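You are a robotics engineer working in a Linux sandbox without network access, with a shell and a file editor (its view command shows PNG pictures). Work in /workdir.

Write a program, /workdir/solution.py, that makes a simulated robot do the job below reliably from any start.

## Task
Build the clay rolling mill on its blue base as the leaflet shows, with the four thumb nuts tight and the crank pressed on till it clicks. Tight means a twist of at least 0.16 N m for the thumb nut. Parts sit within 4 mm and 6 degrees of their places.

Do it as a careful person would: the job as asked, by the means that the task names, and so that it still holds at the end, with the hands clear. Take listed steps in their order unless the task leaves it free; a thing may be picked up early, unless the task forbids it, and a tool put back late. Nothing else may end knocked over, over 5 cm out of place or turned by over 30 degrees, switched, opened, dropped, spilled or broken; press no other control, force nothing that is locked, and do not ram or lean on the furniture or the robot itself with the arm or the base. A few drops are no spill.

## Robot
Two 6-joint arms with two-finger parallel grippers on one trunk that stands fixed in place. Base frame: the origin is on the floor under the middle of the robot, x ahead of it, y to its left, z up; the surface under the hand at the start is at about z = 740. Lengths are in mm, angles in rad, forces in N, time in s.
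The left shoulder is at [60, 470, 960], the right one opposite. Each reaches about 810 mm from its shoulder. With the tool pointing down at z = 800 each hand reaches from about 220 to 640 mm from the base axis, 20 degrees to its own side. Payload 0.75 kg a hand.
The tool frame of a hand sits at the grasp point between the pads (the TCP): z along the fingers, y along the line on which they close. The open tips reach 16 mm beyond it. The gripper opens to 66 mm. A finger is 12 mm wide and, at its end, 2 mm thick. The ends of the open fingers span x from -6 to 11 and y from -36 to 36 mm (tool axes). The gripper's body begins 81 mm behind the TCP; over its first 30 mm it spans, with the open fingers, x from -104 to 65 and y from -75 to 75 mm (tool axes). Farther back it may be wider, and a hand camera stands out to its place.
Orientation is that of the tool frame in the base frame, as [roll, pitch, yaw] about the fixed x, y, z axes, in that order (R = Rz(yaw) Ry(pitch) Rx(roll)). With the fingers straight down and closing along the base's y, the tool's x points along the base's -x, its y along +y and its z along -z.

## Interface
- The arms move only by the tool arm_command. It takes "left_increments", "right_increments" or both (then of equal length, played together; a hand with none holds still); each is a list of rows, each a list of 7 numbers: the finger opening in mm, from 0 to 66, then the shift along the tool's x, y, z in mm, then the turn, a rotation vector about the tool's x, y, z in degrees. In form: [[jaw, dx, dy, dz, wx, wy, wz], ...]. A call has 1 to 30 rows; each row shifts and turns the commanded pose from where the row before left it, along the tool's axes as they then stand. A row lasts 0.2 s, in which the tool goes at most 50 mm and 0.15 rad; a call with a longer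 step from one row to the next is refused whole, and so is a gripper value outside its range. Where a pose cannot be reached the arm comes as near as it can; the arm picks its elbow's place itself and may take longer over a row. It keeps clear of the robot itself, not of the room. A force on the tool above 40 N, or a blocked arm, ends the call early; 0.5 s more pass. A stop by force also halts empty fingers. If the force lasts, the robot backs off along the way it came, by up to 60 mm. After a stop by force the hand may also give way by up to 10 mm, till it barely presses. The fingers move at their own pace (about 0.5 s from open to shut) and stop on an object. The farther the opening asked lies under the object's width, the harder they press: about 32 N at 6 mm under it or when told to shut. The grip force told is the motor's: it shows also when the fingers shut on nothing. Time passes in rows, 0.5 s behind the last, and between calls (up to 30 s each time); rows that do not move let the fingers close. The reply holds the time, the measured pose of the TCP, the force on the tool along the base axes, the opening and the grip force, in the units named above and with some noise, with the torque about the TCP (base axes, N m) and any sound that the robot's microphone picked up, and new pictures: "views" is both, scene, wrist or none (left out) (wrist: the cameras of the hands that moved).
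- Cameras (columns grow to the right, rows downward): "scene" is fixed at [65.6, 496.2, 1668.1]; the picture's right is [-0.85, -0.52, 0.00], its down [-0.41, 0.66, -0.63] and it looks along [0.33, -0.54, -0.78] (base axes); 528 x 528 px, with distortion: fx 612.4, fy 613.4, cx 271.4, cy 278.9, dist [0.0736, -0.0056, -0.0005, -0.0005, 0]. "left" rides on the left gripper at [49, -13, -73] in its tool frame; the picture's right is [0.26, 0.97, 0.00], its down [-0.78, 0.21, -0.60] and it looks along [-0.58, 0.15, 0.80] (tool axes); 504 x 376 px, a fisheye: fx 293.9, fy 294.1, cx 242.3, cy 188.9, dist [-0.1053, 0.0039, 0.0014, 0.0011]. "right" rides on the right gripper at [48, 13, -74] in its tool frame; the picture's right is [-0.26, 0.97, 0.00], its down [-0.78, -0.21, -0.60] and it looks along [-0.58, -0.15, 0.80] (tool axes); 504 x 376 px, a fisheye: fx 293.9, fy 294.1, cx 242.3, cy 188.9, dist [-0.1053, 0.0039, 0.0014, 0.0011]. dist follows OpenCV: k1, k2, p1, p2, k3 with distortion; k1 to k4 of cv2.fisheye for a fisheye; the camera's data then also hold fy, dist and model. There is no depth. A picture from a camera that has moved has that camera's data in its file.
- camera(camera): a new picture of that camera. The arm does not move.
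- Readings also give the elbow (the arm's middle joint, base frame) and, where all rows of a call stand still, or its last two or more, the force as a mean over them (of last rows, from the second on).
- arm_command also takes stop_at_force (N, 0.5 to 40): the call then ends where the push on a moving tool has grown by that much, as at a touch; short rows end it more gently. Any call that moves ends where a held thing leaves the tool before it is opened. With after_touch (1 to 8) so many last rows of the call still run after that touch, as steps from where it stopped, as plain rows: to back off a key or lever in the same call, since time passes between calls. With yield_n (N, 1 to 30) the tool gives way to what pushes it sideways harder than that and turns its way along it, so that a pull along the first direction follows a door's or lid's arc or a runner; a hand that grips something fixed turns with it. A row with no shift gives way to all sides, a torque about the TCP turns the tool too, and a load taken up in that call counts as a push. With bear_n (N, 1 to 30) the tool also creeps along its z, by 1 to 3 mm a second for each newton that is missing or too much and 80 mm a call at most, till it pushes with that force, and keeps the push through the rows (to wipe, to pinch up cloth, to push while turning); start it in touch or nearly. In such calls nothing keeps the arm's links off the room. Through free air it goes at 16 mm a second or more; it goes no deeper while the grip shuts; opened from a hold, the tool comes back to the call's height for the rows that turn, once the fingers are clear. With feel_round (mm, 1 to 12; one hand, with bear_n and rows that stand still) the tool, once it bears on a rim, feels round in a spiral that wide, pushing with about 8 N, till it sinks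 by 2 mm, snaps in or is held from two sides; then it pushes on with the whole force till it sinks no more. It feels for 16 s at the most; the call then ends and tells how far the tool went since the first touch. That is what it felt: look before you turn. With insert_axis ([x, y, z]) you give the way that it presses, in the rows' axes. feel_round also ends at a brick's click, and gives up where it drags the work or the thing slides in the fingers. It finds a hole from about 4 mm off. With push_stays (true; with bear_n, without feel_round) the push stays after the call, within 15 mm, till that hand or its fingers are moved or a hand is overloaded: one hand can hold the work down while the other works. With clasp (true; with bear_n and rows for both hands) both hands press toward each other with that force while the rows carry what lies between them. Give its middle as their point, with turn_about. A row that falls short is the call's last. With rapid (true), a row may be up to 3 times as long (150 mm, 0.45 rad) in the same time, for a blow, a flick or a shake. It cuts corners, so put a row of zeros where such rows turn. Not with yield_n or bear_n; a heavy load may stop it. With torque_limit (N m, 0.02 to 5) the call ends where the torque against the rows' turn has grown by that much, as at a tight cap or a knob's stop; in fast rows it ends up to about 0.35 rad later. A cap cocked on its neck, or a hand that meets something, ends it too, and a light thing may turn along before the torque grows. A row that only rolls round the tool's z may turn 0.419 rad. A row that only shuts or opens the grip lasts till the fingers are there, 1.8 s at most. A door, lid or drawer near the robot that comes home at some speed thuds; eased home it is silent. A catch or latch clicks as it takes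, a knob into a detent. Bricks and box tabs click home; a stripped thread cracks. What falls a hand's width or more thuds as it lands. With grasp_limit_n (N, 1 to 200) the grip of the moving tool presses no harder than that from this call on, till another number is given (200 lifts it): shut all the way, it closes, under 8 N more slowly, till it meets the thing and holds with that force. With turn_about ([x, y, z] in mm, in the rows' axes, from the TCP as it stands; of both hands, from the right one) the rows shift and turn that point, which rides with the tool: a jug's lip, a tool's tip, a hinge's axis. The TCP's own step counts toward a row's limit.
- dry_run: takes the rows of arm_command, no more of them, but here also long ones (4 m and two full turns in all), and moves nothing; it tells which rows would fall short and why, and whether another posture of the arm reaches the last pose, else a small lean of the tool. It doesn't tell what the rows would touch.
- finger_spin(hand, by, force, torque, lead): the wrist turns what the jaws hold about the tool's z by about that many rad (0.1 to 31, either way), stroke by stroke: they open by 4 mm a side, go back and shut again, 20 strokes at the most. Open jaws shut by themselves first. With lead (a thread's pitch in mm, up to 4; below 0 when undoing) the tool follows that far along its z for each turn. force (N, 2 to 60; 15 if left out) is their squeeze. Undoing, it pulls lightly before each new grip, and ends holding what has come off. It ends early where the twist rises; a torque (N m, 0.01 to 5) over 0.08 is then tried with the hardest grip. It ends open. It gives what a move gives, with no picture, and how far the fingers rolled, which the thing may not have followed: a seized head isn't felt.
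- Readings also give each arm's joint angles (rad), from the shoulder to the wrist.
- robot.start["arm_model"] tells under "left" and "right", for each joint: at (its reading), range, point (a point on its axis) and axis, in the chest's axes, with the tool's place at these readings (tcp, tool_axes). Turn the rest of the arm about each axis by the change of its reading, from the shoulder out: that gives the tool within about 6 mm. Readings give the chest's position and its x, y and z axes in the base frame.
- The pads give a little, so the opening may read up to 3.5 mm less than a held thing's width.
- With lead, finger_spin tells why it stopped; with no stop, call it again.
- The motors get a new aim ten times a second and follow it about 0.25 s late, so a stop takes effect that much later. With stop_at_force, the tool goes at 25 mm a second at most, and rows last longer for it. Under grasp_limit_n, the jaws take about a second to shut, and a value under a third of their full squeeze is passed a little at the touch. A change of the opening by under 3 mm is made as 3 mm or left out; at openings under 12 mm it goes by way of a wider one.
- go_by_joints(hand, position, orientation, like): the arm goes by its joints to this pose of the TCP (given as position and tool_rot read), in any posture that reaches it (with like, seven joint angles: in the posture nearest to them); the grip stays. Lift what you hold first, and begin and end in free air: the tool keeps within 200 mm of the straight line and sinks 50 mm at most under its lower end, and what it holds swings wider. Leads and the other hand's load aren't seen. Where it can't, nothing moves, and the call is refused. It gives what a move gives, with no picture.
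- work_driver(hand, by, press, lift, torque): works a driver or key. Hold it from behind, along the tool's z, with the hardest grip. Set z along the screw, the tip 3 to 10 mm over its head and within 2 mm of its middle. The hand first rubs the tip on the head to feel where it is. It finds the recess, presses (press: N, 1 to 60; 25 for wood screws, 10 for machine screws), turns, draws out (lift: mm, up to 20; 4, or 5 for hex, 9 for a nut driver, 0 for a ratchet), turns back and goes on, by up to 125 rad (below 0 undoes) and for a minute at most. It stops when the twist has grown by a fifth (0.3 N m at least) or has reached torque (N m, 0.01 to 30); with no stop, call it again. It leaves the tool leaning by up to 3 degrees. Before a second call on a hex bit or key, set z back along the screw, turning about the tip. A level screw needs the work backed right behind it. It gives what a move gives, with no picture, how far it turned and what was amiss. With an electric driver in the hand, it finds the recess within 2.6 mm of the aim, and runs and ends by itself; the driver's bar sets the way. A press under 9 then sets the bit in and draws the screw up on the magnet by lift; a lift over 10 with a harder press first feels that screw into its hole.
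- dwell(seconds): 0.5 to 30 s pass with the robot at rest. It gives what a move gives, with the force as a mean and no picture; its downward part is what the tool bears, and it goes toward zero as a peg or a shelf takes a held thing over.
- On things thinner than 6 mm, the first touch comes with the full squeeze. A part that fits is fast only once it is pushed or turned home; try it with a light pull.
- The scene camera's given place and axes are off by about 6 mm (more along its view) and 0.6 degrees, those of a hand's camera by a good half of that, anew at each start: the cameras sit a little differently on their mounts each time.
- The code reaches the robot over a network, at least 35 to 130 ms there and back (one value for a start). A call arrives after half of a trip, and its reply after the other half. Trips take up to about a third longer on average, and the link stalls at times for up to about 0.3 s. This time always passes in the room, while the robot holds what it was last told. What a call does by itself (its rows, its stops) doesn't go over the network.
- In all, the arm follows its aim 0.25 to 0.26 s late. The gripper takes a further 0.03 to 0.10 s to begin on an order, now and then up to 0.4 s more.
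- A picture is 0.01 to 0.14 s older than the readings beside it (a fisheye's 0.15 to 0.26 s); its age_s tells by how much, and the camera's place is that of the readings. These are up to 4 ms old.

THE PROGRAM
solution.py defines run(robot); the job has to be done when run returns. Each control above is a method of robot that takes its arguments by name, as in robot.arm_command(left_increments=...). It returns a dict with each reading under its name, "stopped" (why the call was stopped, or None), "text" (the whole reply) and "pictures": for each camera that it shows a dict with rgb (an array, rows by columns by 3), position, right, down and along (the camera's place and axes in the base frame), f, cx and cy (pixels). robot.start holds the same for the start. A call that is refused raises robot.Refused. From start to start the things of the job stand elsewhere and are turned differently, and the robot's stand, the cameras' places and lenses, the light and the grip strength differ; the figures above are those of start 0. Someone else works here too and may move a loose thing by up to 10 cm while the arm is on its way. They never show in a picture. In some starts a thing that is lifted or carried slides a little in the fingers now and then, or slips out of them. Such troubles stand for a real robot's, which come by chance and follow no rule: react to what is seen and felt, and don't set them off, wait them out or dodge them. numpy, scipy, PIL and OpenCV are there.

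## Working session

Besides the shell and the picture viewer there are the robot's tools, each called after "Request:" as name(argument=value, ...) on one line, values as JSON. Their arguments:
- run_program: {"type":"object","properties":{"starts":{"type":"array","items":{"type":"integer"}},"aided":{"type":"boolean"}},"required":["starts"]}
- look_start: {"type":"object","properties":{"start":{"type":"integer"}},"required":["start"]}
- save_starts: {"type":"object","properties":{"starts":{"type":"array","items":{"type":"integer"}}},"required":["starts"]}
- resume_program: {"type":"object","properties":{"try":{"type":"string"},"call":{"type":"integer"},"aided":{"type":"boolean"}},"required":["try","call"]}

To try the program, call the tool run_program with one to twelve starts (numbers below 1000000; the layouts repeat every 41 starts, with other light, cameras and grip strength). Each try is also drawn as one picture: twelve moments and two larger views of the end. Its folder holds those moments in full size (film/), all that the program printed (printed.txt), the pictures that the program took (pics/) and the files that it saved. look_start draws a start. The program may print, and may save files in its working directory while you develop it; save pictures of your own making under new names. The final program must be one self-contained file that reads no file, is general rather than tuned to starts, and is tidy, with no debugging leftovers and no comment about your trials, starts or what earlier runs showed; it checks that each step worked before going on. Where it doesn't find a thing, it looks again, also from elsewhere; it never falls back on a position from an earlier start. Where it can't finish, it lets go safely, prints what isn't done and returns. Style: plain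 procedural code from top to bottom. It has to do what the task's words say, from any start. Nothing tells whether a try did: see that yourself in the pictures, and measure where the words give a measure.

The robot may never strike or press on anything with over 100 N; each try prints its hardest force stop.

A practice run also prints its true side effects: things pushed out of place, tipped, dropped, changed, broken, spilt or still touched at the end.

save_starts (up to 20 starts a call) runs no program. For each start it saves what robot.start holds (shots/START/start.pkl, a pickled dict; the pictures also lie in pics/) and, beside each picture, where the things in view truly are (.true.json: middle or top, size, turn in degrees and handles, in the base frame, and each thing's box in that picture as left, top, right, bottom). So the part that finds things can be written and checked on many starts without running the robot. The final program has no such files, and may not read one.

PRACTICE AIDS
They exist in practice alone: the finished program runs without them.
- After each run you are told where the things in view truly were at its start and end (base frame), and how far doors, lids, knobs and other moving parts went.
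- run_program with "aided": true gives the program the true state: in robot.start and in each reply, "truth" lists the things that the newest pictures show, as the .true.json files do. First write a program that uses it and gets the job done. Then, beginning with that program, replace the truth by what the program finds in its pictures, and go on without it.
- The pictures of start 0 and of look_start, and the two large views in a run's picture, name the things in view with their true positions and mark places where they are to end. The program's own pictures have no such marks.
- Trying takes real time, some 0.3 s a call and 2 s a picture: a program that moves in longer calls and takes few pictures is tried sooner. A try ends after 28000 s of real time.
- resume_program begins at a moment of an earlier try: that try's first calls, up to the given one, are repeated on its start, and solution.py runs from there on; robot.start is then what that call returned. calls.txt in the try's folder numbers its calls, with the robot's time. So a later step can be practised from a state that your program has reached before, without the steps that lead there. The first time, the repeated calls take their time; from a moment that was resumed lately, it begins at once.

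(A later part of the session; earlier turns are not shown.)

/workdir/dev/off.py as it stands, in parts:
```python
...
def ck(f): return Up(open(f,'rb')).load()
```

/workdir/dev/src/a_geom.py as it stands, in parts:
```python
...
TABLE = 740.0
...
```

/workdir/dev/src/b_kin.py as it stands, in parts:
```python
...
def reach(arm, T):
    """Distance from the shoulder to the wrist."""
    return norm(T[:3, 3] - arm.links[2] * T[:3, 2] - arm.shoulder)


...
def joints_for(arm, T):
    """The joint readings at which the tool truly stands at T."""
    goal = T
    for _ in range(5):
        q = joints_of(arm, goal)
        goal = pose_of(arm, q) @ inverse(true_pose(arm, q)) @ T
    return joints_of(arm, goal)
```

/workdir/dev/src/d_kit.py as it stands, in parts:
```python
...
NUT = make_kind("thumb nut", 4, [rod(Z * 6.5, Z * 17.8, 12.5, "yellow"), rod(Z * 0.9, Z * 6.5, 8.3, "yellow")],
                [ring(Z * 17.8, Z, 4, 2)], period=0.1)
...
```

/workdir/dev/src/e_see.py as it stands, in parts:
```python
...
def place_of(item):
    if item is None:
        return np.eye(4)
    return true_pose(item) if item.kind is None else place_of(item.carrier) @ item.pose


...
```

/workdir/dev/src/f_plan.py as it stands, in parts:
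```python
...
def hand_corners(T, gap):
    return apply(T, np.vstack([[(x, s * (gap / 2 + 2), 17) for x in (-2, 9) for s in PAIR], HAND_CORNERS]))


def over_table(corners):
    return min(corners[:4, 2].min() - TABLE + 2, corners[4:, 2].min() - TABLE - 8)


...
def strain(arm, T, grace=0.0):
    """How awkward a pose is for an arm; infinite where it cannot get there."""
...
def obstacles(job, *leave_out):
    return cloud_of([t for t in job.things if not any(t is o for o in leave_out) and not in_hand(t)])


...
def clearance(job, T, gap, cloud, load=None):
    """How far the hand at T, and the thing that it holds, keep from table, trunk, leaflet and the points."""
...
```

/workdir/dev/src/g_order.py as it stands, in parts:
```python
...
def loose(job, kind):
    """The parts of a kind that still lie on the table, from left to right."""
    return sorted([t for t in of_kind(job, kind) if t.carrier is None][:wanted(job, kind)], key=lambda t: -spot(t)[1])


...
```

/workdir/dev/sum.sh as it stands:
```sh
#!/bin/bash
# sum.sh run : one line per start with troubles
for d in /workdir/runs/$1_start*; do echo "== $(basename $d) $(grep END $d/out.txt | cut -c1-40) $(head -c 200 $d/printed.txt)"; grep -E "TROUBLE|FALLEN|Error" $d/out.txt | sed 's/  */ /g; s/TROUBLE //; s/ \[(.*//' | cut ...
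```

Request:
run_program(starts=[61,62,63,64,65,66,67,68,69,70,71,72], aided=true)

```text
start 61: the program ran to its end; ended at 1459 s after 945 calls; force stops 0; side effects: none; picture: runs/054_start61/film.png
truly, at the start (base frame, mm): bearing block middle [380.0, -94.0, 755.0], turned -37.0 degrees; bearing block middle [298.0, -94.0, 755.0], turned 169.0 degrees; spacer block middle [581.0, 361.0, 758.0], turned -6.0 degrees; spacer block middle [383.0, -222.0, 758.0], turned -112.0 degrees; cap block middle [376.0, 248.0, 755.0], turned 8.0 degrees; cap block middle [318.0, -350.0, 755.0], turned 3.0 degrees; idle roller middle [445.0, 267.0, 762.0], turned 176.0 degrees; drive roller middle [514.0, 251.0, 762.0], turned 175.0 degrees; feed board middle [472.0, -134.0, 775.0], turned 98.0 degrees; feed board middle [506.0, -292.0, 775.0], turned -127.0 degrees; thumb nut middle [597.0, 50.0, 749.0], turned 159.0 degrees; thumb nut middle [316.0, 315.0, 749.0], turned -76.0 degrees; thumb nut middle [589.0, -171.0, 749.0], turned 52.0 degrees; thumb nut middle [580.0, 159.0, 749.0], turned -44.0 degrees; hand crank middle [395.0, -305.0, 751.0], turned -29.0 degrees; rolling mill base middle [470.0, 50.0, 803.0], turned -90.0 degrees
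truly, at the end (base frame, mm): bearing block middle [332.0, -14.0, 771.0], turned -89.0 degrees; bearing block middle [330.0, 119.0, 771.0], turned -89.0 degrees; spacer block middle [330.0, 120.0, 804.0], turned 91.0 degrees; spacer block middle [332.0, -14.0, 804.0], turned -89.0 degrees; cap block middle [330.0, 120.0, 838.0], turned 91.0 degrees; cap block middle [333.0, -14.0, 838.0], turned -89.0 degrees; idle roller middle [332.0, 53.0, 785.0], turned -179.0 degrees; drive roller middle [331.0, 45.0, 822.0], turned -179.0 degrees; feed board middle [377.0, 54.0, 782.0], turned 91.0 degrees; feed board middle [287.0, 52.0, 782.0], turned -89.0 degrees; thumb nut middle [360.0, -13.0, 862.0], turned 136.0 degrees; thumb nut middle [357.0, 119.0, 862.0], turned -106.0 degrees; thumb nut middle [306.0, -14.0, 862.0], turned 66.0 degrees; thumb nut middle [303.0, 118.0, 862.0], turned -105.0 degrees; hand crank middle [330.0, -54.0, 800.0], turned -179.0 degrees; square window wall middle [345.0, -552.0, 778.0], turned 0.0 degrees

start 62: the program ran to its end; ended at 1676 s after 1124 calls; force stops 3, the hardest at 40 N; side effects: none; picture: runs/054_start62/film.png
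truly, at the start (base frame, mm): bearing block middle [314.0, 253.0, 755.0], turned 142.0 degrees; bearing block middle [315.0, -97.0, 755.0], turned -59.0 degrees; spacer block middle [496.0, 541.0, 758.0], turned -71.0 degrees; spacer block middle [425.0, -87.0, 758.0], turned 173.0 degrees; cap block middle [363.0, 358.0, 755.0], turned -173.0 degrees; cap block middle [473.0, 26.0, 755.0], turned 95.0 degrees; idle roller middle [446.0, 378.0, 762.0], turned 174.0 degrees; drive roller middle [515.0, 359.0, 762.0], turned 172.0 degrees; feed board middle [610.0, 68.0, 775.0], turned -92.0 degrees; feed board middle [598.0, -134.0, 775.0], turned 73.0 degrees; thumb nut middle [622.0, 365.0, 749.0], turned -117.0 degrees; thumb nut middle [524.0, -63.0, 749.0], turned 157.0 degrees; thumb nut middle [621.0, 249.0, 749.0], turned 125.0 degrees; thumb nut middle [611.0, 183.0, 749.0], turned 98.0 degrees; hand crank middle [364.0, -198.0, 751.0], turned -17.0 degrees; rolling mill base middle [470.0, 150.0, 803.0], turned -90.0 degrees
truly, at the end (base frame, mm): bearing block middle [329.0, 115.0, 771.0], turned -86.0 degrees; bearing block middle [339.0, -18.0, 771.0], turned -86.0 degrees; spacer block middle [329.0, 115.0, 804.0], turned -86.0 degrees; spacer block middle [339.0, -18.0, 804.0], turned 94.0 degrees; cap block middle [329.0, 115.0, 838.0], turned -86.0 degrees; cap block middle [338.0, -18.0, 838.0], turned 94.0 degrees; idle roller middle [334.0, 48.0, 785.0], turned 4.0 degrees; drive roller middle [334.0, 41.0, 822.0], turned -176.0 degrees; feed board middle [379.0, 52.0, 782.0], turned -86.0 degrees; feed board middle [289.0, 45.0, 782.0], turned 94.0 degrees; thumb nut middle [356.0, 116.0, 862.0], turned 128.0 degrees; thumb nut middle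 [312.0, -19.0, 862.0], turned 137.0 degrees; thumb nut middle [302.0, 112.0, 862.0], turned 67.0 degrees; thumb nut middle [366.0, -15.0, 862.0], turned 69.0 degrees; hand crank middle [340.0, -58.0, 800.0], turned -176.0 degrees; square window wall middle [345.0, -452.0, 778.0], turned 0.0 degrees

start 63: the program ran to its end; ended at 1420 s after 1011 calls; force stops 0; side effects: none; picture: runs/054_start63/film.png
truly, at the start (base frame, mm): bearing block middle [307.0, 376.0, 755.0], turned 18.0 degrees; bearing block middle [416.0, -174.0, 755.0], turned -21.0 degrees; spacer block middle [393.0, 214.0, 758.0], turned -89.0 degrees; spacer block middle [309.0, -336.0, 758.0], turned -141.0 degrees; cap block middle [384.0, 352.0, 755.0], turned 22.0 degrees; cap block middle [344.0, -451.0, 755.0], turned 60.0 degrees; idle roller middle [493.0, 202.0, 762.0], turned -164.0 degrees; drive roller middle [563.0, 211.0, 762.0], turned -165.0 degrees; feed board middle [522.0, -155.0, 775.0], turned -10.0 degrees; feed board middle [501.0, -267.0, 775.0], turned 63.0 degrees; thumb nut middle [304.0, -176.0, 749.0], turned 22.0 degrees; thumb nut middle [613.0, 64.0, 749.0], turned -126.0 degrees; thumb nut middle [511.0, -361.0, 749.0], turned 42.0 degrees; thumb nut middle [287.0, -64.0, 749.0], turned 86.0 degrees; hand crank middle [396.0, -350.0, 751.0], turned -13.0 degrees; rolling mill base middle [470.0, 0.0, 803.0], turned -90.0 degrees
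truly, at the end (base frame, mm): bearing block middle [332.0, 49.0, 771.0], turned 90.0 degrees; bearing block middle [331.0, -84.0, 771.0], turned -91.0 degrees; spacer block middle [333.0, 49.0, 804.0], turned -90.0 degrees; spacer block middle [332.0, -85.0, 804.0], turned -91.0 degrees; cap block middle [332.0, 49.0, 838.0], turned 89.0 degrees; cap block middle [331.0, -85.0, 838.0], turned 89.0 degrees; idle roller middle [332.0, -19.0, 785.0], turned -1.0 degrees; drive roller middle [332.0, -26.0, 822.0], turned 179.0 degrees; feed board middle [378.0, -19.0, 782.0], turned 90.0 degrees; feed board middle [287.0, -17.0, 782.0], turned 90.0 degrees; thumb nut middle [359.0, -84.0, 862.0], turned 58.0 degrees; thumb nut middle [306.0, 48.0, 862.0], turned 147.0 degrees; thumb nut middle [305.0, -84.0, 862.0], turned 64.0 degrees; thumb nut middle [360.0, 48.0, 862.0], turned 73.0 degrees; hand crank middle [328.0, -125.0, 800.0], turned 179.0 degrees; square window wall middle [345.0, -602.0, 778.0], turned 0.0 degrees

start 64: the program ran to its end; ended at 1475 s after 1049 calls; force stops 0; side effects: none; picture: runs/054_start64/film.png
truly, at the start (base frame, mm): bearing block middle [359.0, 241.0, 755.0], turned -12.0 degrees; bearing block middle [370.0, -384.0, 755.0], turned 104.0 degrees; spacer block middle [285.0, 148.0, 758.0], turned 171.0 degrees; spacer block middle [320.0, -128.0, 758.0], turned 11.0 degrees; cap block middle [400.0, 364.0, 755.0], turned 98.0 degrees; cap block middle [370.0, -239.0, 755.0], turned 56.0 degrees; idle roller middle [524.0, 280.0, 762.0], turned 158.0 degrees; drive roller middle [585.0, 244.0, 762.0], turned 157.0 degrees; feed board middle [587.0, -119.0, 775.0], turned -107.0 degrees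; feed board middle [503.0, -233.0, 775.0], turned 2.0 degrees; thumb nut middle [326.0, -12.0, 749.0], turned 128.0 degrees; thumb nut middle [308.0, 64.0, 749.0], turned 8.0 degrees; thumb nut middle [439.0, -102.0, 749.0], turned -126.0 degrees; thumb nut middle [469.0, -153.0, 749.0], turned 16.0 degrees; hand crank middle [326.0, -317.0, 751.0], turned 6.0 degrees; rolling mill base middle [470.0, 50.0, 803.0], turned -90.0 degrees
truly, at the end (base frame, mm): bearing block middle [330.0, 86.0, 771.0], turned 90.0 degrees; bearing block middle [330.0, -47.0, 771.0], turned 90.0 degrees; spacer block middle [330.0, 86.0, 804.0], turned -90.0 degrees; spacer block middle [330.0, -47.0, 804.0], turned 90.0 degrees; cap block middle [330.0, 86.0, 838.0], turned 90.0 degrees; cap block middle [330.0, -47.0, 838.0], turned 90.0 degrees; idle roller middle [330.0, 19.0, 785.0], turned -1.0 degrees; drive roller middle [330.0, 12.0, 822.0], turned 180.0 degrees; feed board middle [374.0, 20.0, 782.0], turned -90.0 degrees; feed board middle [285.0, 20.0, 782.0], turned 90.0 degrees; thumb nut middle [357.0, 86.0, 862.0], turned 116.0 degrees; thumb nut middle [303.0, 86.0, 862.0], turned -19.0 degrees; thumb nut middle [356.0, -46.0, 862.0], turned -136.0 degrees; thumb nut middle [302.0, -46.0, 862.0], turned -28.0 degrees; hand crank middle [325.0, -88.0, 800.0], turned 180.0 degrees; square window wall middle [345.0, -552.0, 778.0], turned 0.0 degrees

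start 65: the program ran to its end; ended at 2008 s after 1229 calls; force stops 1, the hardest at 40 N; side effects: none; picture: runs/054_start65/film.png
truly, at the start (base frame, mm): bearing block middle [592.0, 426.0, 755.0], turned -8.0 degrees; bearing block middle [340.0, -19.0, 755.0], turned -122.0 degrees; spacer block middle [340.0, 402.0, 758.0], turned 166.0 degrees; spacer block middle [368.0, -303.0, 758.0], turned -48.0 degrees; cap block middle [479.0, 487.0, 755.0], turned -62.0 degrees; cap block middle [361.0, -74.0, 755.0], turned -91.0 degrees; idle roller middle [446.0, 363.0, 762.0], turned 177.0 degrees; drive roller middle [515.0, 349.0, 762.0], turned 176.0 degrees; feed board middle [495.0, -12.0, 775.0], turned 25.0 degrees; feed board middle [468.0, -141.0, 775.0], turned 6.0 degrees; thumb nut middle [301.0, 506.0, 749.0], turned -153.0 degrees; thumb nut middle [315.0, 300.0, 749.0], turned -142.0 degrees; thumb nut middle [599.0, 61.0, 749.0], turned -104.0 degrees; hand crank middle [458.0, -267.0, 751.0], turned 0.0 degrees; roller rest middle [480.0, 361.0, 746.0], turned -93.0 degrees; rolling mill base middle [470.0, 150.0, 803.0], turned -90.0 degrees
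truly, at the end (base frame, mm): bearing block middle [339.0, -22.0, 771.0], turned -89.0 degrees; spacer block middle [335.0, 111.0, 804.0], turned 91.0 degrees; spacer block middle [338.0, -22.0, 804.0], turned -89.0 degrees; cap block middle [335.0, 112.0, 838.0], turned -89.0 degrees; cap block middle [338.0, -22.0, 838.0], turned 91.0 degrees; idle roller middle [337.0, 46.0, 785.0], turned -179.0 degrees; drive roller middle [336.0, 37.0, 822.0], turned -179.0 degrees; feed board middle [382.0, 46.0, 782.0], turned 92.0 degrees; feed board middle [292.0, 44.0, 782.0], turned 91.0 degrees; thumb nut middle [362.0, 111.0, 862.0], turned 135.0 degrees; thumb nut middle [311.0, -22.0, 862.0], turned 116.0 degrees; thumb nut middle [308.0, 110.0, 862.0], turned -37.0 degrees; thumb nut middle [365.0, -21.0, 862.0], turned -135.0 degrees; hand crank middle [337.0, -63.0, 800.0], turned -179.0 degrees; square window wall middle [345.0, -452.0, 778.0], turned 0.0 degrees; door wall middle [345.0, -494.0, 778.0], turned 0.0 degrees

start 66: the program ran to its end; ended at 1519 s after 1005 calls; force stops 0; side effects: none; picture: runs/054_start66/film.png
truly, at the start (base frame, mm): bearing block middle [301.0, 153.0, 755.0], turned 165.0 degrees; bearing block middle [376.0, -160.0, 755.0], turned -60.0 degrees; spacer block middle [439.0, 387.0, 758.0], turned -60.0 degrees; spacer block middle [456.0, -201.0, 758.0], turned -4.0 degrees; cap block middle [305.0, 325.0, 755.0], turned -91.0 degrees; cap block middle [429.0, -71.0, 755.0], turned -82.0 degrees; idle roller middle [460.0, 254.0, 762.0], turned -171.0 degrees; drive roller middle [531.0, 255.0, 762.0], turned -172.0 degrees; feed board middle [555.0, -182.0, 775.0], turned -85.0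 degrees; feed board middle [528.0, -315.0, 775.0], turned -159.0 degrees; thumb nut middle [382.0, 319.0, 749.0], turned -148.0 degrees; thumb nut middle [291.0, 70.0, 749.0], turned -32.0 degrees; thumb nut middle [354.0, 61.0, 749.0], turned -151.0 degrees; thumb nut middle [557.0, -93.0, 749.0], turned 110.0 degrees; hand crank middle [389.0, -324.0, 751.0], turned -26.0 degrees; roller rest middle [494.0, 259.0, 746.0], turned -81.0 degrees
truly, at the end (base frame, mm): bearing block middle [339.0, 53.0, 771.0], turned -90.0 degrees; bearing block middle [340.0, -80.0, 771.0], turned -90.0 degrees; spacer block middle [339.0, 53.0, 804.0], turned -90.0 degrees; spacer block middle [341.0, -80.0, 804.0], turned -90.0 degrees; cap block middle [339.0, 53.0, 838.0], turned -90.0 degrees; cap block middle [341.0, -80.0, 838.0], turned 90.0 degrees; idle roller middle [340.0, -14.0, 785.0], turned 0.0 degrees; drive roller middle [340.0, -21.0, 822.0], turned -179.0 degrees; feed board middle [384.0, -14.0, 782.0], turned -90.0 degrees; feed board middle [294.0, -14.0, 782.0], turned -90.0 degrees; thumb nut middle [366.0, 52.0, 862.0], turned -157.0 degrees; thumb nut middle [312.0, 52.0, 862.0], turned -47.0 degrees; thumb nut middle [367.0, -80.0, 862.0], turned -125.0 degrees; thumb nut middle [313.0, -80.0, 862.0], turned 50.0 degrees; hand crank middle [338.0, -121.0, 800.0], turned -180.0 degrees; square window wall middle [345.0, -552.0, 778.0], turned 0.0 degrees

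start 67: the program ran to its end; ended at 1938 s after 1243 calls; force stops 5, the hardest at 40 N; side effects: none; picture: runs/054_start67/film.png
truly, at the start (base frame, mm): bearing block middle [437.0, 279.0, 755.0], turned -67.0 degrees; bearing block middle [390.0, -60.0, 755.0], turned 101.0 degrees; spacer block middle [361.0, 91.0, 758.0], turned 43.0 degrees; spacer block middle [518.0, -142.0, 758.0], turned 79.0 degrees; cap block middle [461.0, 386.0, 755.0], turned 143.0 degrees; cap block middle [381.0, -168.0, 755.0], turned -38.0 degrees; idle roller middle [566.0, 271.0, 762.0], turned -164.0 degrees; drive roller middle [636.0, 279.0, 762.0], turned -165.0 degrees; feed board middle [635.0, -138.0, 775.0], turned -19.0 degrees; feed board middle [599.0, -346.0, 775.0], turned 119.0 degrees; thumb nut middle [383.0, 196.0, 749.0], turned 82.0 degrees; thumb nut middle [452.0, 185.0, 749.0], turned 41.0 degrees; thumb nut middle [369.0, 19.0, 749.0], turned -8.0 degrees; thumb nut middle [608.0, -219.0, 749.0], turned -141.0 degrees; hand crank middle [383.0, -273.0, 751.0], turned -15.0 degrees; rolling mill base middle [520.0, 50.0, 803.0], turned -90.0 degrees
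truly, at the end (base frame, mm): bearing block middle [395.0, 90.0, 771.0], turned -103.0 degrees; bearing block middle [365.0, -39.0, 771.0], turned -103.0 degrees; spacer block middle [396.0, 90.0, 804.0], turned 76.0 degrees; spacer block middle [365.0, -38.0, 804.0], turned 77.0 degrees; cap block middle [396.0, 90.0, 838.0], turned 76.0 degrees; cap block middle [365.0, -38.0, 838.0], turned -103.0 degrees; idle roller middle [380.0, 26.0, 785.0], turned 167.0 degrees; drive roller middle [378.0, 18.0, 822.0], turned 167.0 degrees; feed board middle [424.0, 16.0, 782.0], turned 77.0 degrees; feed board middle [336.0, 35.0, 782.0], turned -103.0 degrees; thumb nut middle [421.0, 84.0, 862.0], turned 78.0 degrees; thumb nut middle [369.0, 96.0, 862.0], turned 4.0 degrees; thumb nut middle [392.0, -45.0, 862.0], turned -57.0 degrees; thumb nut middle [339.0, -33.0, 862.0], turned -104.0 degrees; hand crank middle [354.0, -78.0, 800.0], turned 166.0 degrees; square window wall middle [395.0, -552.0, 778.0], turned 0.0 degrees

start 68: the program ran to its end; ended at 1805 s after 1080 calls; force stops 0; side effects: none; picture: runs/054_start68/film.png
truly, at the start (base frame, mm): bearing block middle [608.0, 236.0, 755.0], turned -163.0 degrees; bearing block middle [314.0, -240.0, 755.0], turned -102.0 degrees; spacer block middle [372.0, -101.0, 758.0], turned 76.0 degrees; spacer block middle [622.0, -288.0, 758.0], turned -10.0 degrees; cap block middle [341.0, 244.0, 755.0], turned 32.0 degrees; cap block middle [527.0, -287.0, 755.0], turned -96.0 degrees; idle roller middle [438.0, 309.0, 762.0], turned 172.0 degrees; drive roller middle [506.0, 289.0, 762.0], turned 171.0 degrees; feed board middle [541.0, -113.0, 775.0], turned 91.0 degrees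; feed board middle [446.0, -220.0, 775.0], turned -7.0 degrees; thumb nut middle [327.0, 345.0, 749.0], turned 129.0 degrees; thumb nut middle [606.0, -62.0, 749.0], turned -102.0 degrees; thumb nut middle [331.0, -25.0, 749.0], turned 94.0 degrees; thumb nut middle [454.0, -78.0, 749.0], turned 1.0 degrees; hand crank middle [426.0, -319.0, 751.0], turned 23.0 degrees; roller rest middle [472.0, 304.0, 746.0], turned -99.0 degrees
truly, at the end (base frame, mm): bearing block middle [338.0, -36.0, 771.0], turned -90.0 degrees; spacer block middle [338.0, 97.0, 804.0], turned -90.0 degrees; spacer block middle [337.0, -36.0, 804.0], turned -90.0 degrees; cap block middle [338.0, 97.0, 838.0], turned 90.0 degrees; cap block middle [338.0, -36.0, 838.0], turned -90.0 degrees; idle roller middle [338.0, 30.0, 785.0], turned 180.0 degrees; drive roller middle [338.0, 21.0, 822.0], turned 180.0 degrees; feed board middle [292.0, 31.0, 782.0], turned -90.0 degrees; feed board middle [382.0, 30.0, 782.0], turned -90.0 degrees; thumb nut middle [364.0, 96.0, 862.0], turned 90.0 degrees; thumb nut middle [632.0, -2.0, 749.0], turned -105.0 degrees; thumb nut middle [310.0, 96.0, 862.0], turned -176.0 degrees; thumb nut middle [364.0, -36.0, 862.0], turned 11.0 degrees; hand crank middle [426.0, -319.0, 751.0], turned 23.0 degrees; square window wall middle [345.0, -552.0, 778.0], turned 0.0 degrees; door wall middle [345.0, -594.0, 778.0], turned 0.0 degrees
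Stopped: no hand gets hold of the thumb nut. Not fitted: thumb nut, crank

start 69: the program ran to its end; ended at 1388 s after 991 calls; force stops 0; side effects: none; picture: runs/054_start69/film.png
truly, at the start (base frame, mm): bearing block middle [471.0, 419.0, 755.0], turned 97.0 degrees; bearing block middle [516.0, -251.0, 755.0], turned 66.0 degrees; spacer block middle [383.0, -15.0, 758.0], turned 121.0 degrees; spacer block middle [557.0, -425.0, 758.0], turned -76.0 degrees; cap block middle [453.0, 287.0, 755.0], turned -105.0 degrees; cap block middle [410.0, -146.0, 755.0], turned -92.0 degrees; idle roller middle [568.0, 209.0, 762.0], turned -169.0 degrees; drive roller middle [639.0, 212.0, 762.0], turned -170.0 degrees; feed board middle [561.0, -155.0, 775.0], turned -92.0 degrees; feed board middle [640.0, -324.0, 775.0], turned 69.0 degrees; thumb nut middle [438.0, 174.0, 749.0], turned 20.0 degrees; thumb nut middle [497.0, -133.0, 749.0], turned 47.0 degrees; thumb nut middle [365.0, -365.0, 749.0], turned 89.0 degrees; thumb nut middle [369.0, 82.0, 749.0], turned 38.0 degrees; hand crank middle [446.0, -367.0, 751.0], turned -28.0 degrees; rolling mill base middle [520.0, 0.0, 803.0], turned -90.0 degrees
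truly, at the end (base frame, mm): bearing block middle [380.0, 87.0, 771.0], turned 90.0 degrees; bearing block middle [379.0, -45.0, 771.0], turned 90.0 degrees; spacer block middle [379.0, 88.0, 804.0], turned 90.0 degrees; spacer block middle [379.0, -46.0, 804.0], turned -90.0 degrees; cap block middle [379.0, 88.0, 838.0], turned -90.0 degrees; cap block middle [379.0, -46.0, 838.0], turned -90.0 degrees; idle roller middle [379.0, 19.0, 785.0], turned 180.0 degrees; drive roller middle [379.0, 13.0, 822.0], turned 180.0 degrees; feed board middle [424.0, 22.0, 782.0], turned -90.0 degrees; feed board middle [334.0, 22.0, 782.0], turned 90.0 degrees; thumb nut middle [406.0, 87.0, 862.0], turned 20.0 degrees; thumb nut middle [406.0, -45.0, 862.0], turned 37.0 degrees; thumb nut middle [352.0, -45.0, 862.0], turned 71.0 degrees; thumb nut middle [352.0, 87.0, 862.0], turned 14.0 degrees; hand crank middle [377.0, -86.0, 800.0], turned 180.0 degrees; square window wall middle [395.0, -602.0, 778.0], turned 0.0 degrees

start 70: the program ran to its end; ended at 1429 s after 1029 calls; force stops 0; side effects: none; picture: runs/054_start70/film.png
truly, at the start (base frame, mm): bearing block middle [321.0, 140.0, 755.0], turned 118.0 degrees; bearing block middle [299.0, -254.0, 755.0], turned 26.0 degrees; spacer block middle [361.0, 237.0, 758.0], turned -107.0 degrees; spacer block middle [512.0, -355.0, 758.0], turned -74.0 degrees; cap block middle [408.0, 353.0, 755.0], turned 85.0 degrees; cap block middle [345.0, -156.0, 755.0], turned -173.0 degrees; idle roller middle [525.0, 267.0, 762.0], turned 172.0 degrees; drive roller middle [593.0, 247.0, 762.0], turned 171.0 degrees; feed board middle [419.0, -124.0, 775.0], turned 89.0 degrees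; feed board middle [506.0, -187.0, 775.0], turned -67.0 degrees; thumb nut middle [611.0, -27.0, 749.0], turned -101.0 degrees; thumb nut middle [466.0, 423.0, 749.0], turned -31.0 degrees; thumb nut middle [292.0, 10.0, 749.0], turned -171.0 degrees; thumb nut middle [366.0, -255.0, 749.0], turned -151.0 degrees; hand crank middle [403.0, -349.0, 751.0], turned -1.0 degrees; rolling mill base middle [470.0, 50.0, 803.0], turned -90.0 degrees
truly, at the end (base frame, mm): bearing block middle [361.0, 77.0, 771.0], turned 89.0 degrees; bearing block middle [360.0, -56.0, 771.0], turned -90.0 degrees; spacer block middle [361.0, 76.0, 804.0], turned -90.0 degrees; spacer block middle [360.0, -56.0, 804.0], turned -90.0 degrees; cap block middle [361.0, 77.0, 838.0], turned 89.0 degrees; cap block middle [360.0, -56.0, 838.0], turned -90.0 degrees; idle roller middle [361.0, 11.0, 785.0], turned -1.0 degrees; drive roller middle [361.0, 2.0, 822.0], turned 180.0 degrees; feed board middle [405.0, 11.0, 782.0], turned 90.0 degrees; feed board middle [316.0, 11.0, 782.0], turned -90.0 degrees; thumb nut middle [387.0, -55.0, 862.0], turned -39.0 degrees; thumb nut middle [388.0, 77.0, 862.0], turned -78.0 degrees; thumb nut middle [334.0, 77.0, 862.0], turned -135.0 degrees; thumb nut middle [333.0, -55.0, 862.0], turned -142.0 degrees; hand crank middle [359.0, -98.0, 800.0], turned 179.0 degrees; square window wall middle [345.0, -552.0, 778.0], turned 0.0 degrees

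start 71: the program ran to its end; ended at 1704 s after 1149 calls; force stops 0; side effects: none; picture: runs/054_start71/film.png
truly, at the start (base frame, mm): bearing block middle [310.0, 155.0, 755.0], turned 8.0 degrees; bearing block middle [431.0, -387.0, 755.0], turned -90.0 degrees; spacer block middle [427.0, 303.0, 758.0], turned 170.0 degrees; spacer block middle [330.0, -481.0, 758.0], turned -7.0 degrees; cap block middle [384.0, 69.0, 755.0], turned 36.0 degrees; cap block middle [402.0, -255.0, 755.0], turned -154.0 degrees; idle roller middle [470.0, 116.0, 762.0], turned -176.0 degrees; drive roller middle [540.0, 110.0, 762.0], turned -177.0 degrees; feed board middle [515.0, -507.0, 775.0], turned -30.0 degrees; feed board middle [491.0, -283.0, 775.0], turned -91.0 degrees; thumb nut middle [318.0, 72.0, 749.0], turned -160.0 degrees; thumb nut middle [315.0, -84.0, 749.0], turned -163.0 degrees; thumb nut middle [596.0, 59.0, 749.0], turned -110.0 degrees; thumb nut middle [595.0, -94.0, 749.0], turned 143.0 degrees; hand crank middle [403.0, -462.0, 751.0], turned 6.0 degrees; rolling mill base middle [470.0, -100.0, 803.0], turned -90.0 degrees
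truly, at the end (base frame, mm): bearing block middle [340.0, 25.0, 771.0], turned 89.0 degrees; bearing block middle [336.0, -108.0, 771.0], turned -92.0 degrees; spacer block middle [340.0, 24.0, 804.0], turned -92.0 degrees; spacer block middle [336.0, -107.0, 804.0], turned -92.0 degrees; cap block middle [340.0, 26.0, 838.0], turned 88.0 degrees; cap block middle [336.0, -107.0, 838.0], turned 88.0 degrees; idle roller middle [338.0, -43.0, 785.0], turned -2.0 degrees; drive roller middle [338.0, -50.0, 822.0], turned 178.0 degrees; feed board middle [293.0, -39.0, 782.0], turned 88.0 degrees; feed board middle [383.0, -43.0, 782.0], turned -92.0 degrees; thumb nut middle [367.0, 24.0, 862.0], turned 109.0 degrees; thumb nut middle [309.0, -106.0, 862.0], turned 143.0 degrees; thumb nut middle [313.0, 26.0, 862.0], turned -117.0 degrees; thumb nut middle [363.0, -108.0, 862.0], turned 173.0 degrees; hand crank middle [332.0, -149.0, 800.0], turned 178.0 degrees; painted chiminea middle [450.0, 430.0, 753.0], turned -90.0 degrees

start 72: the program ran to its end; ended at 1540 s after 1031 calls; force stops 0; side effects: none; picture: runs/054_start72/film.png
truly, at the start (base frame, mm): bearing block middle [384.0, 98.0, 755.0], turned -157.0 degrees; bearing block middle [395.0, -317.0, 755.0], turned -174.0 degrees; spacer block middle [344.0, 193.0, 758.0], turned 123.0 degrees; spacer block middle [314.0, -334.0, 758.0], turned 56.0 degrees; cap block middle [380.0, 288.0, 755.0], turned 64.0 degrees; cap block middle [338.0, -166.0, 755.0], turned 164.0 degrees; idle roller middle [452.0, 150.0, 762.0], turned -175.0 degrees; drive roller middle [523.0, 146.0, 762.0], turned -176.0 degrees; feed board middle [456.0, -202.0, 775.0], turned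 20.0 degrees; feed board middle [508.0, -299.0, 775.0], turned 5.0 degrees; thumb nut middle [315.0, 11.0, 749.0], turned -128.0 degrees; thumb nut middle [603.0, 108.0, 749.0], turned -156.0 degrees; thumb nut middle [290.0, -263.0, 749.0], turned 149.0 degrees; thumb nut middle [539.0, -388.0, 749.0], turned -166.0 degrees; hand crank middle [433.0, -423.0, 751.0], turned 36.0 degrees; rolling mill base middle [470.0, -50.0, 803.0], turned -90.0 degrees
truly, at the end (base frame, mm): bearing block middle [333.0, 24.0, 771.0], turned -91.0 degrees; bearing block middle [332.0, -109.0, 771.0], turned 89.0 degrees; spacer block middle [333.0, 24.0, 804.0], turned 90.0 degrees; spacer block middle [332.0, -108.0, 804.0], turned 89.0 degrees; cap block middle [333.0, 25.0, 838.0], turned 90.0 degrees; cap block middle [332.0, -108.0, 838.0], turned 89.0 degrees; idle roller middle [333.0, -43.0, 785.0], turned -1.0 degrees; drive roller middle [332.0, -51.0, 822.0], turned 179.0 degrees; feed board middle [378.0, -42.0, 782.0], turned 89.0 degrees; feed board middle [287.0, -42.0, 782.0], turned 90.0 degrees; thumb nut middle [360.0, 24.0, 862.0], turned 140.0 degrees; thumb nut middle [306.0, 24.0, 862.0], turned -169.0 degrees; thumb nut middle [359.0, -108.0, 862.0], turned 137.0 degrees; thumb nut middle [305.0, -108.0, 862.0], turned -125.0 degrees; hand crank middle [328.0, -150.0, 800.0], turned 179.0 degrees; painted chiminea middle [450.0, 481.0, 753.0], turned -90.0 degrees
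```

```bash
cd /workdir; dev/sum.sh 054 110 10; cat dev/p.sh
```

```text
== 054_start61 [ 945] END clock 1459 real 957 

== 054_start62 [1124] END clock 1676 real 1214 
[ 351] the feed board does not go in;[ 371] the feed board does not sit in its place;
== 054_start63 [1011] END clock 1420 real 962 
[ 286] the spacer is not where it was;[ 295] FALLEN spacer [318. 264. 759.] spacer#182@[318. 263. 740.]up[-0. -0. 1.]v0.0;
== 054_start64 [1049] END clock 1475 real 994 

== 054_start65 [1229] END clock 2008 real 1533 
[ 221] the idle roller slipped out of the fingers;[ 233] FALLEN idle roller [443. 234. 759.] idle roller#219@[443. 235. 757.]up[-0. 0. 1.]v0.0;[ 630] the thumb nut slipped out of the fingers;[ 642] FALLEN thumb nut [316. 268. 749.] thumb nut#242@[322. 262. 746.]up[-0.8 -0. 0.6]v0.0;[ 655] the thumb nut cannot be set down as it is held;[ 674] the thumb nut cannot be set down as it is held;[ 693] the thumb nut cannot be set down as it is held;[ 717] the thumb nut cannot be set down as it is held;[ 741] the thumb nut cannot be set down as it is held;[ 762] the thumb nut cannot be set down as it is held;
== 054_start66 [1005] END clock 1519 real 1022 
[ 717] the thumb nut is not where it was;[ 848] FALLEN thumb nut [ 495. -173. 749.] thumb nut#159@[ 495. -173. 740.]up[0. 0. 1.]v0.0;
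== 054_start67 [1243] END clock 1938 real 1206 
[ 280] the idle roller slipped out of the fingers;[ 290] the idle roller does not sit in its place;[ 309] FALLEN idle roller [354. 6. 755.] None;[ 420] FALLEN idle roller [380. 39. 755.] idle roller#245@[354. 17. 772.]up[ 0.1 -0. 1. ]v0.0;[1066] the thumb nut slipped out of the fingers;[1078] FALLEN thumb nut [ 599. -244. 749.] thumb nut#270@[ 598. -245. 740.]up[ 0. -0. 1.]v0.0;
== 054_start68 [1080] END clock 1805 real 1123 Stopped: no hand gets hold of the thumb nut. Not fitted: thumb nut, crank
[ 776] the thumb nut is not where it was;[ 909] FALLEN thumb nut [633. -2. 749.] thumb nut#170@[633. -2. 740.]up[0. 0. 1.]v0.0;[ 909] no hand gets hold of the thumb nut;[ 922] FALLEN thumb nut [633. -2. 749.] thumb nut#191@[633. -2. 740.]up[0. 0. 1.]v0.0;[ 922] no hand gets hold of the thumb nut;[ 935] FALLEN thumb nut [633. -2. 749.] thumb nut#212@[632. -2. 740.]up[ 0. -0. 1.]v0.0;[ 935] no hand gets hold of the thumb nut;[ 948] FALLEN thumb nut [632. -2. 749.] thumb nut#233@[633. -2. 740.]up[ 0. -0. 1.]v0.0;[ 948] no hand gets hold of the thumb nut;[ 961] FALLEN thumb nut [633. -2. 749.] thumb nut#254@[632. -2. 740.]up[ 0. -0. 1.]v0.0;
== 054_start69 [ 991] END clock 1388 real 948 

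== 054_start70 [1029] END clock 1429 real 992 

== 054_start71 [1149] END clock 1704 real 1152 
[ 287] the idle roller does not go in;
== 054_start72 [1031] END clock 1540 real 1053 
[ 44] the thumb nut is not where it was;[ 58] FALLEN thumb nut [287. -81. 749.] thumb nut#139@[286. -80. 740.]up[-0. 0. 1.]v0.0;[ 864] the thumb nut slipped out of the fingers;[ 876] FALLEN thumb nut [ 522. -316. 749.] thumb nut#171@[ 523. -316. 740.]up[0. 0. 1.]v0.0;
p () 
{ 
    awk -v a=$2 -v b=$3 '{n=substr($0,2,4)+0} n>=a && n<=b' runs/$1/out.txt | grep -v CHECKP | cut -c1-${4:-150}
}
```

```bash
cd /workdir && . dev/p.sh; p 054_start68 765 780; p 054_start68 893 912; ls runs/054_start68/*.pkl | grep -E "ck_(7|9)" | tr '\n' ' '; cat dev/off.py | head -40; cat dev/c1.py
```

```text
[ 765]         roll True -52.8 tz 0.21
[ 766]         roll True -50.3 tz 0.3
[ 767]         roll True -47.7 tz 0.32
[ 768]         grip l 37 gap 37.3 force 0.0
[ 771]       look l gap37.3 bas69:0.6/0.9/s2.4 dri79:0.9/1.0/s2.0 fee76:0.8/0.9/s2.1 spa99:0.9/1.0/s1.9 spa109:0.5/1.0/s1.5 cap71:0.9/1.0/s1.7 bea81:0
[ 771]   SEATED thumb nut seen True [   0.1    0.5    0.7   -0.3    0.3 -120. ]
[ 771] fill_seat seat:thumb nut[ 27.  -66.2 113. ]
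[ 771]   move_part move(thumb nut#83@[607. -63. 740.] c6.5 to [ 480. -140.  740.])
[ 771]     take thumb nut#83@[607. -63. 740.] way(right c1.8 lean38 at[-4.   0.  22.7] jaw39)
[ 776]       look r gap39.2 
[ 776]       TROUBLE the thumb nut is not where it was
[ 776] fill_seat seat:thumb nut[ 27.  -66.2 113. ]
[ 776]   take thumb nut#82@[454. -79. 740.] way(right c1.9 lean0 at[ 0.   0.  20.5] jaw39)
[ 779]     look r gap39.2 bas69:0.8/1.0/s1.2 thu82:0.8/0.9/s0.8 fee96:0.8/1.0/s1.4 spa109:0.9/1.0/s0.6 bea105:0.9/1.0/s1.5
[ 893]         grip r 37 gap 37.3 force 0.1
[ 896]       look r gap37.3 bas69:0.7/1.0/s1.4 dri79:0.9/1.0/s1.3 spa109:0.9/1.0/s2.3 bea105:0.7/1.0/s0.9 cap110:0.9/1.0/s2.4 thu73:1.0/0.9/s0.6 thu74
[ 896]   SEATED thumb nut seen True [ -0.7  -0.3   1.5  -0.4   0.3 -30. ]
[ 896] fill_seat seat:thumb nut[-27.  -66.2 113. ]
[ 896]   examine  [632.5  -1.8 749.3]
[ 899]     look r gap66.1 thu148:1.0/1.0/s1.0
[ 904]     look l gap66.1 thu148:1.0/1.0/s1.4
[ 909]     look r gap66.1 thu148:1.0/0.9/s0.7
[ 909]     FALLEN thumb nut [633.  -2. 749.] thumb nut#170@[633.  -2. 740.]up[0. 0. 1.]v0.0 [(11.1, 9, 0), (10.8, 9, 1), (9.3, 6, 0), (9.1, 6, 0)]
[ 909]   TROUBLE no hand gets hold of the thumb nut
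[ 909] fill_seat seat:thumb nut[-27.  -66.2 113. ]
[ 909]   examine  [632.5  -2.  749.3]
[ 912]     look r gap66.1 thu170:1.0/1.0/s0.8
runs/054_start68/ck_771.pkl runs/054_start68/ck_776.pkl runs/054_start68/ck_790.pkl runs/054_start68/ck_909.pkl runs/054_start68/ck_922.pkl runs/054_start68/ck_935.pkl runs/054_start68/ck_948.pkl runs/054_start68/ck_961.pkl runs/054_start68/ck_974.pkl runs/054_start68/ck_987.pkl import glob,pickle,sys,time,json
exec(''.join(open(f).read() for f in sorted(glob.glob('/workdir/dev/src/[a-y]*.py'))))
np.set_printoptions(suppress=True,linewidth=170,precision=2)
NAMES={'rolling mill base':BASE,'bearing block':BEARING,'spacer block':SPACER,'cap block':CAP,'idle roller':IDLER,'drive roller':DRIVER,'feed board':BOARD,'thumb nut':NUT,'hand crank':CRANK,'roller rest':REST}
def tpose(t):
    k=NAMES[t['name']];c=np.array(t['centre']);y=t['yaw']*DEG
    if k in(IDLER,DRIVER): return frame(turn(Z*(y+np.pi)),c)@shift([0,10*(k is DRIVER),0])
    if k is CRANK: return frame(turn(Z*y),c)@shift([-22.5,27,0])
    return frame(turn(Z*(y+np.pi/2)),[c[0],c[1],740])
def alltruth(log):
    T={}
    for r in log:
        tr=r.get('truth',[]);tr=tr['things'] if isinstance(tr,dict) else tr
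        for t in tr:
            if t['name'] in NAMES: T[(t['name'],round(t['centre'][0]/4),round(t['centre'][1]/4))]=t
    return [(NAMES[t['name']],tpose(t)) for t in T.values()]
def newjob(start):
    job=Record(arms=[make_arm(start,h) for h in('left','right')],things=[],count=0,doubt=np.diag(np.tile(ARM_SPREAD,2)**2),looks=0,robot=None,leaflet=(700,0),edge=195,seats=make_seats(),fallen=None,last_place={},base=None,watched=np.zeros(len(GRID)),bare=np.zeros(len(GRID)))
    for a in job.arms: a.mount=find_mount(a,[start['pictures'][a.name]])
    return job
def overlay(job,view,arm,sc=1.25,things=None):
    im=cv2.resize((255*(view.lens['rgb'][:,:,::-1]/255.)**.75).astype(np.uint8),None,fx=sc,fy=sc,interpolation=cv2.INTER_CUBIC)
    cam=inverse(true_pose(arm)@arm.mount);sc_=[(t,cam@place_of(t)) for t in job.things]
    for t,C in sc_:
        e=outline(t.kind,inverse(C)[:3,3]);e=e[in_sight(view,t.kind,C,e[:,:3],[(o.kind,inverse(D)) for o,D in sc_ if o is not t])]
        if len(e):
            for q in project(view.lens,apply(C,e[:,:3])): cv2.circle(im,tuple(np.round(((q+.5)*sc-.5)*4).astype(int)),3,(255,0,255) if t.seen_at==job.looks else (0,255,255),-1,cv2.LINE_AA,2)
    return im

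def topview(job,sc=.55,extra=None,title=''):
    im=np.zeros((65,121,3),np.uint8);im[...]=(255*job.bare/np.maximum(job.watched,1)).reshape(65,121,1)*.7;im[(job.watched==0).reshape(65,121)]=(80,0,0)
    im=cv2.resize(im[::-1,::-1],None,fx=10*sc,fy=10*sc,interpolation=cv2.INTER_NEAREST)
    f=lambda P:np.c_[(605-P[:,1])*sc,(795-P[:,0])*sc]
    col=dict(blue=(200,90,0),green=(0,160,0),red=(0,0,220),orange=(0,120,255),yellow=(0,220,230),wood=(90,150,200),black=(30,30,30),white=(255,255,255))
    for t in sorted(job.things,key=lambda t:-t.kind.radius*(t.kind in(BASE,REST))):
        for s,r in zip(t.kind.solids,t.kind.rims): cv2.fillConvexPoly(im,cv2.convexHull(f(apply(place_of(t),r)).astype(np.int32)),col.get(s.colour,(90,60,120)))
    if extra is not None:
        for p in f(extra).astype(int): cv2.circle(im,tuple(p),1,(255,0,255),-1)
    cv2.putText(im,title,(5,15),0,.5,(0,255,255));return im
ALLKINDS={k.name:k for k in KINDS+[REST]}
exec(open('/workdir/dev/off.py').read())
job=ck('/workdir/runs/049_start26/ck_294.pkl')
for t in list(job.things):
    if t.carrier is None and t is not job.base: forget(job,t)
print('leaflet',job.leaflet)
P=[(600,0),(650,0),(650,-150),(690,-200),(720,-380),]
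for kind in (BEARING,SPACER,BOARD,NUT,CRANK,DRIVER):
    for k,st in enumerate(kind.stances):
        out=[]
        for p in P:
            n=0
            for yaw in range(0,360,30):
                T=frame(turn(Z*yaw*DEG),(*p,TABLE))@st.pose
                T=shift(np.r_[(np.array(p)-apply(T,kind.middle)[:2]),0])@T
                t=add_thing(job,kind,T,1,1)
                n+=bool(ways_to_take(job,t,st.holds) or ways_to_take(job,t,st.holds,rough=True));forget(job,t)
            out.append(n)
        print(kind.name,k,st.pose[2,:3].round(1),len(st.holds),out,flush=True)
```

View /workdir/runs/054_start68/film.png

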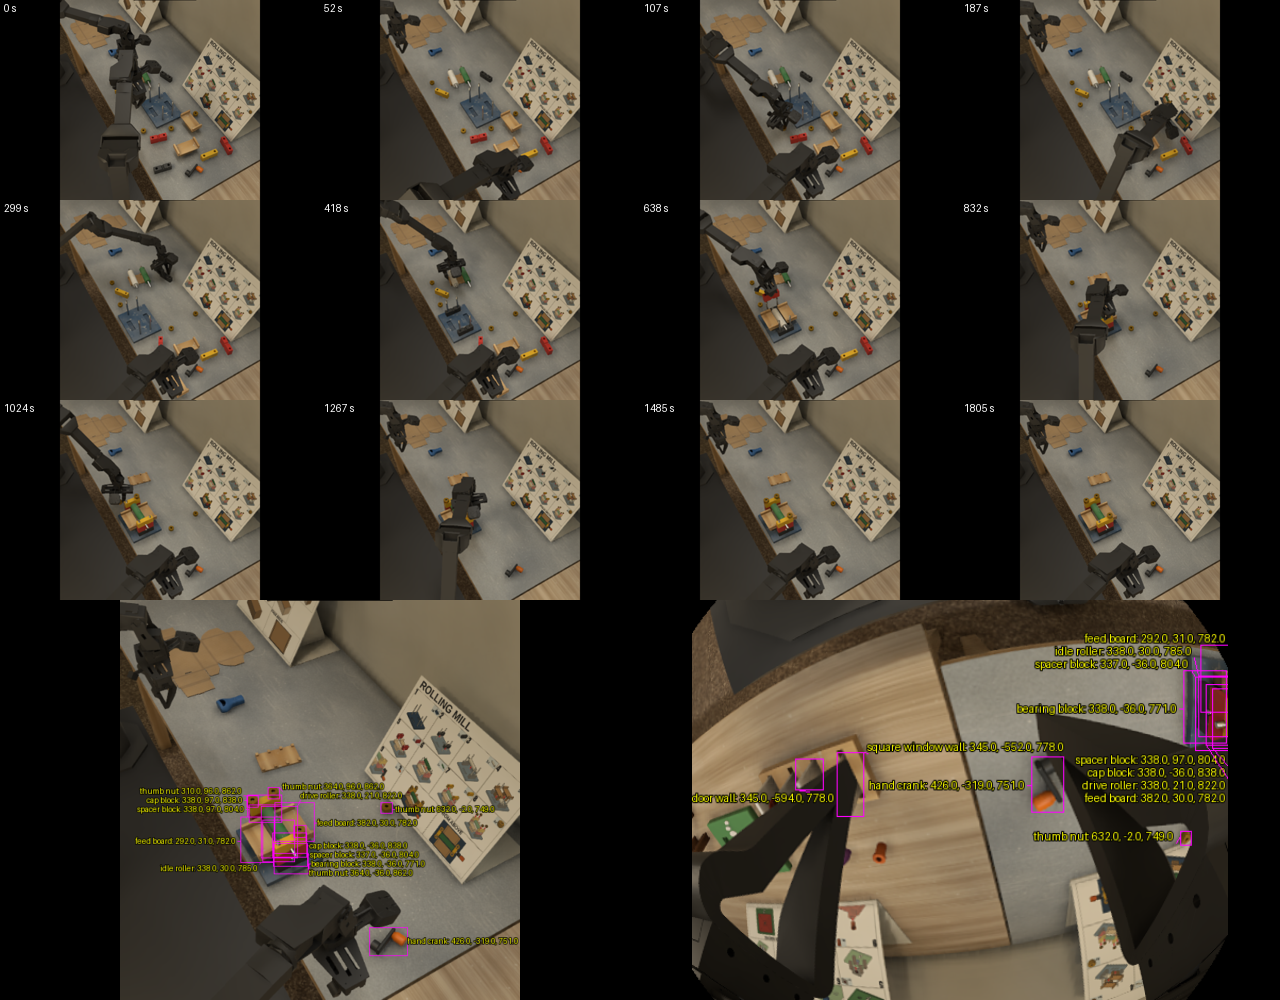

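```bash
cd /workdir/dev && export OMP_NUM_THREADS=1 && cat > x1.py <<'E'
exec(open('/workdir/dev/off.py').read())
job=ck('/workdir/runs/054_start68/ck_909.pkl')
print('leaflet',job.leaflet,job.arms[0].links)
t=loose(job,NUT)[0];T=place_of(t);cloud=obstacles(job)
for arm in job.arms:
  for hold in NUT.holds[3:]:
    o=sorted(((strain(arm,T@S@hold.tool),k) for k,S in enumerate(NUT.alike)))
    rs=min(reach(arm,T@S@hold.tool) for S in NUT.alike)
    out=[]
    for c,k in o[:3]:
        G=T@NUT.alike[k]@hold.tool;cs=hand_corners(G,34)
        out.append((round(c,1),round(over_table(cs),1),round((job.leaflet[0]+.3*(cs[:,2]-TABLE)-cs[:,0]).min(),1),round(clearance(job,G,34,cloud),1)))
    print(arm.name,hold.lean,round(rs),out)
    k=np.argmin([reach(arm,T@S@hold.tool) for S in NUT.alike]);print('    ',joints_for(arm,T@NUT.alike[k]@hold.tool))
E
python3 x1.py | sed 's/np.float64//g'
```

```text
leaflet ((665.0), (51.70653252922555)) [305.87 300.05 199.72]
left 30 641 [(inf, (5.6), (25.2), (4.5)), (inf, (5.6), (24.3), (4.5)), (inf, (5.6), (20.1), (4.5))]
     [-0.7   1.61  0.    0.04  0.98 -0.12]
left 38 617 [(inf, (5.8), (25.6), (4.5)), (inf, (5.8), (24.7), (4.5)), (inf, (5.8), (20.5), (4.5))]
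     [-0.71  1.64  0.    0.06  0.81 -0.14]
left 46 596 [(inf, (6.1), (26.2), (4.5)), (inf, (6.1), (25.3), (4.5)), (inf, (6.1), (21.1), (4.5))]
     [-0.71  1.46  0.42  0.14  0.43 -0.21]
left 53 581 [(inf, (3.1), (26.9), (3.1)), (inf, (3.1), (26.0), (3.1)), (inf, (3.1), (21.8), (3.1))]
     [-0.71  1.4   0.62  0.34  0.18 -0.42]
right 30 638 [(inf, (5.6), (25.2), (4.5)), (inf, (5.6), (24.3), (4.5)), (inf, (5.6), (20.1), (4.5))]
     [0.68 1.61 0.   0.02 1.   0.02]
right 38 614 [(inf, (5.8), (25.6), (4.5)), (inf, (5.8), (24.7), (4.5)), (inf, (5.8), (20.5), (4.5))]
     [0.68 1.64 0.   0.01 0.83 0.02]
right 46 593 [(inf, (6.1), (26.2), (4.5)), (inf, (6.1), (25.3), (4.5)), (inf, (6.1), (21.1), (4.5))]
     [0.68 1.45 0.44 0.01 0.43 0.02]
right 53 578 [(inf, (3.1), (26.9), (3.1)), (inf, (3.1), (26.0), (3.1)), (inf, (3.1), (21.8), (3.1))]
     [ 0.68  1.39  0.63 -0.01  0.18  0.04]
```

```bash
cd /workdir/dev && python3 - <<'E'
import pickle,glob,numpy as np
np.set_printoptions(suppress=True,precision=3,linewidth=150)
f=sorted(glob.glob('/workdir/shots/*/start.pkl'))[0]
s=pickle.load(open(f,'rb'));m=s['arm_model']['left']
for k in m: print(k,m[k])
tr=[]
for d in sorted(glob.glob('/workdir/runs/05[2-4]_start*')):
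    for c,n,kw,r in pickle.load(open(d+'/trace.pkl','rb')):
        for h in('left','right'):
            if h+'_joint angles' in r: tr.append(r[h+'_joint angles'])
tr=np.array(tr);print(tr.min(0),tr.max(0));print(np.percentile(tr[:,5],[0,.01,.1,1]))
E
```

```text
at [0.72728, 0.20525, 0.0, 1.44025, 0.0, 1.50884, 0.72518]
range [[-3.05433, 3.05433], [-1.81514, 1.22173], [0.0, 0.0], [0.03491, 3.10669], [-3.05433, 3.05433], [-1.8326, 2.19911], [-3.05433, 3.05433]]
point [[60.0, 470.0, -48.0], [60.0, 470.0, 0.0], [60.0, 470.0, 0.0], [149.2, 390.6, 281.6], [298.2, 258.0, 266.7], [372.7, 191.7, 259.2], [371.7, 192.6, 154.5]]
axis [[0.0, 0.0, -1.0], [0.6648, 0.747, 0.0], [0.0, 0.0, 0.0], [0.6648, 0.747, 0.0], [-0.7449, 0.663, 0.0745], [0.6648, 0.747, 0.0001], [0.0094, -0.0085, 0.9999]]
slides [False, False, False, False, False, False, False]
tcp [370.9, 193.4, 59.5]
tool_axes [[-1.0, 0.0013, 0.0086], [0.0013, 1.0, 0.0085], [-0.0086, 0.0085, -0.9999]]
[-0.829 -0.607  0.     0.29  -1.97   0.073 -3.032] [1.349 1.234 0.    2.726 3.03  1.829 2.95 ]
[0.073 0.15  0.253 0.372]
```

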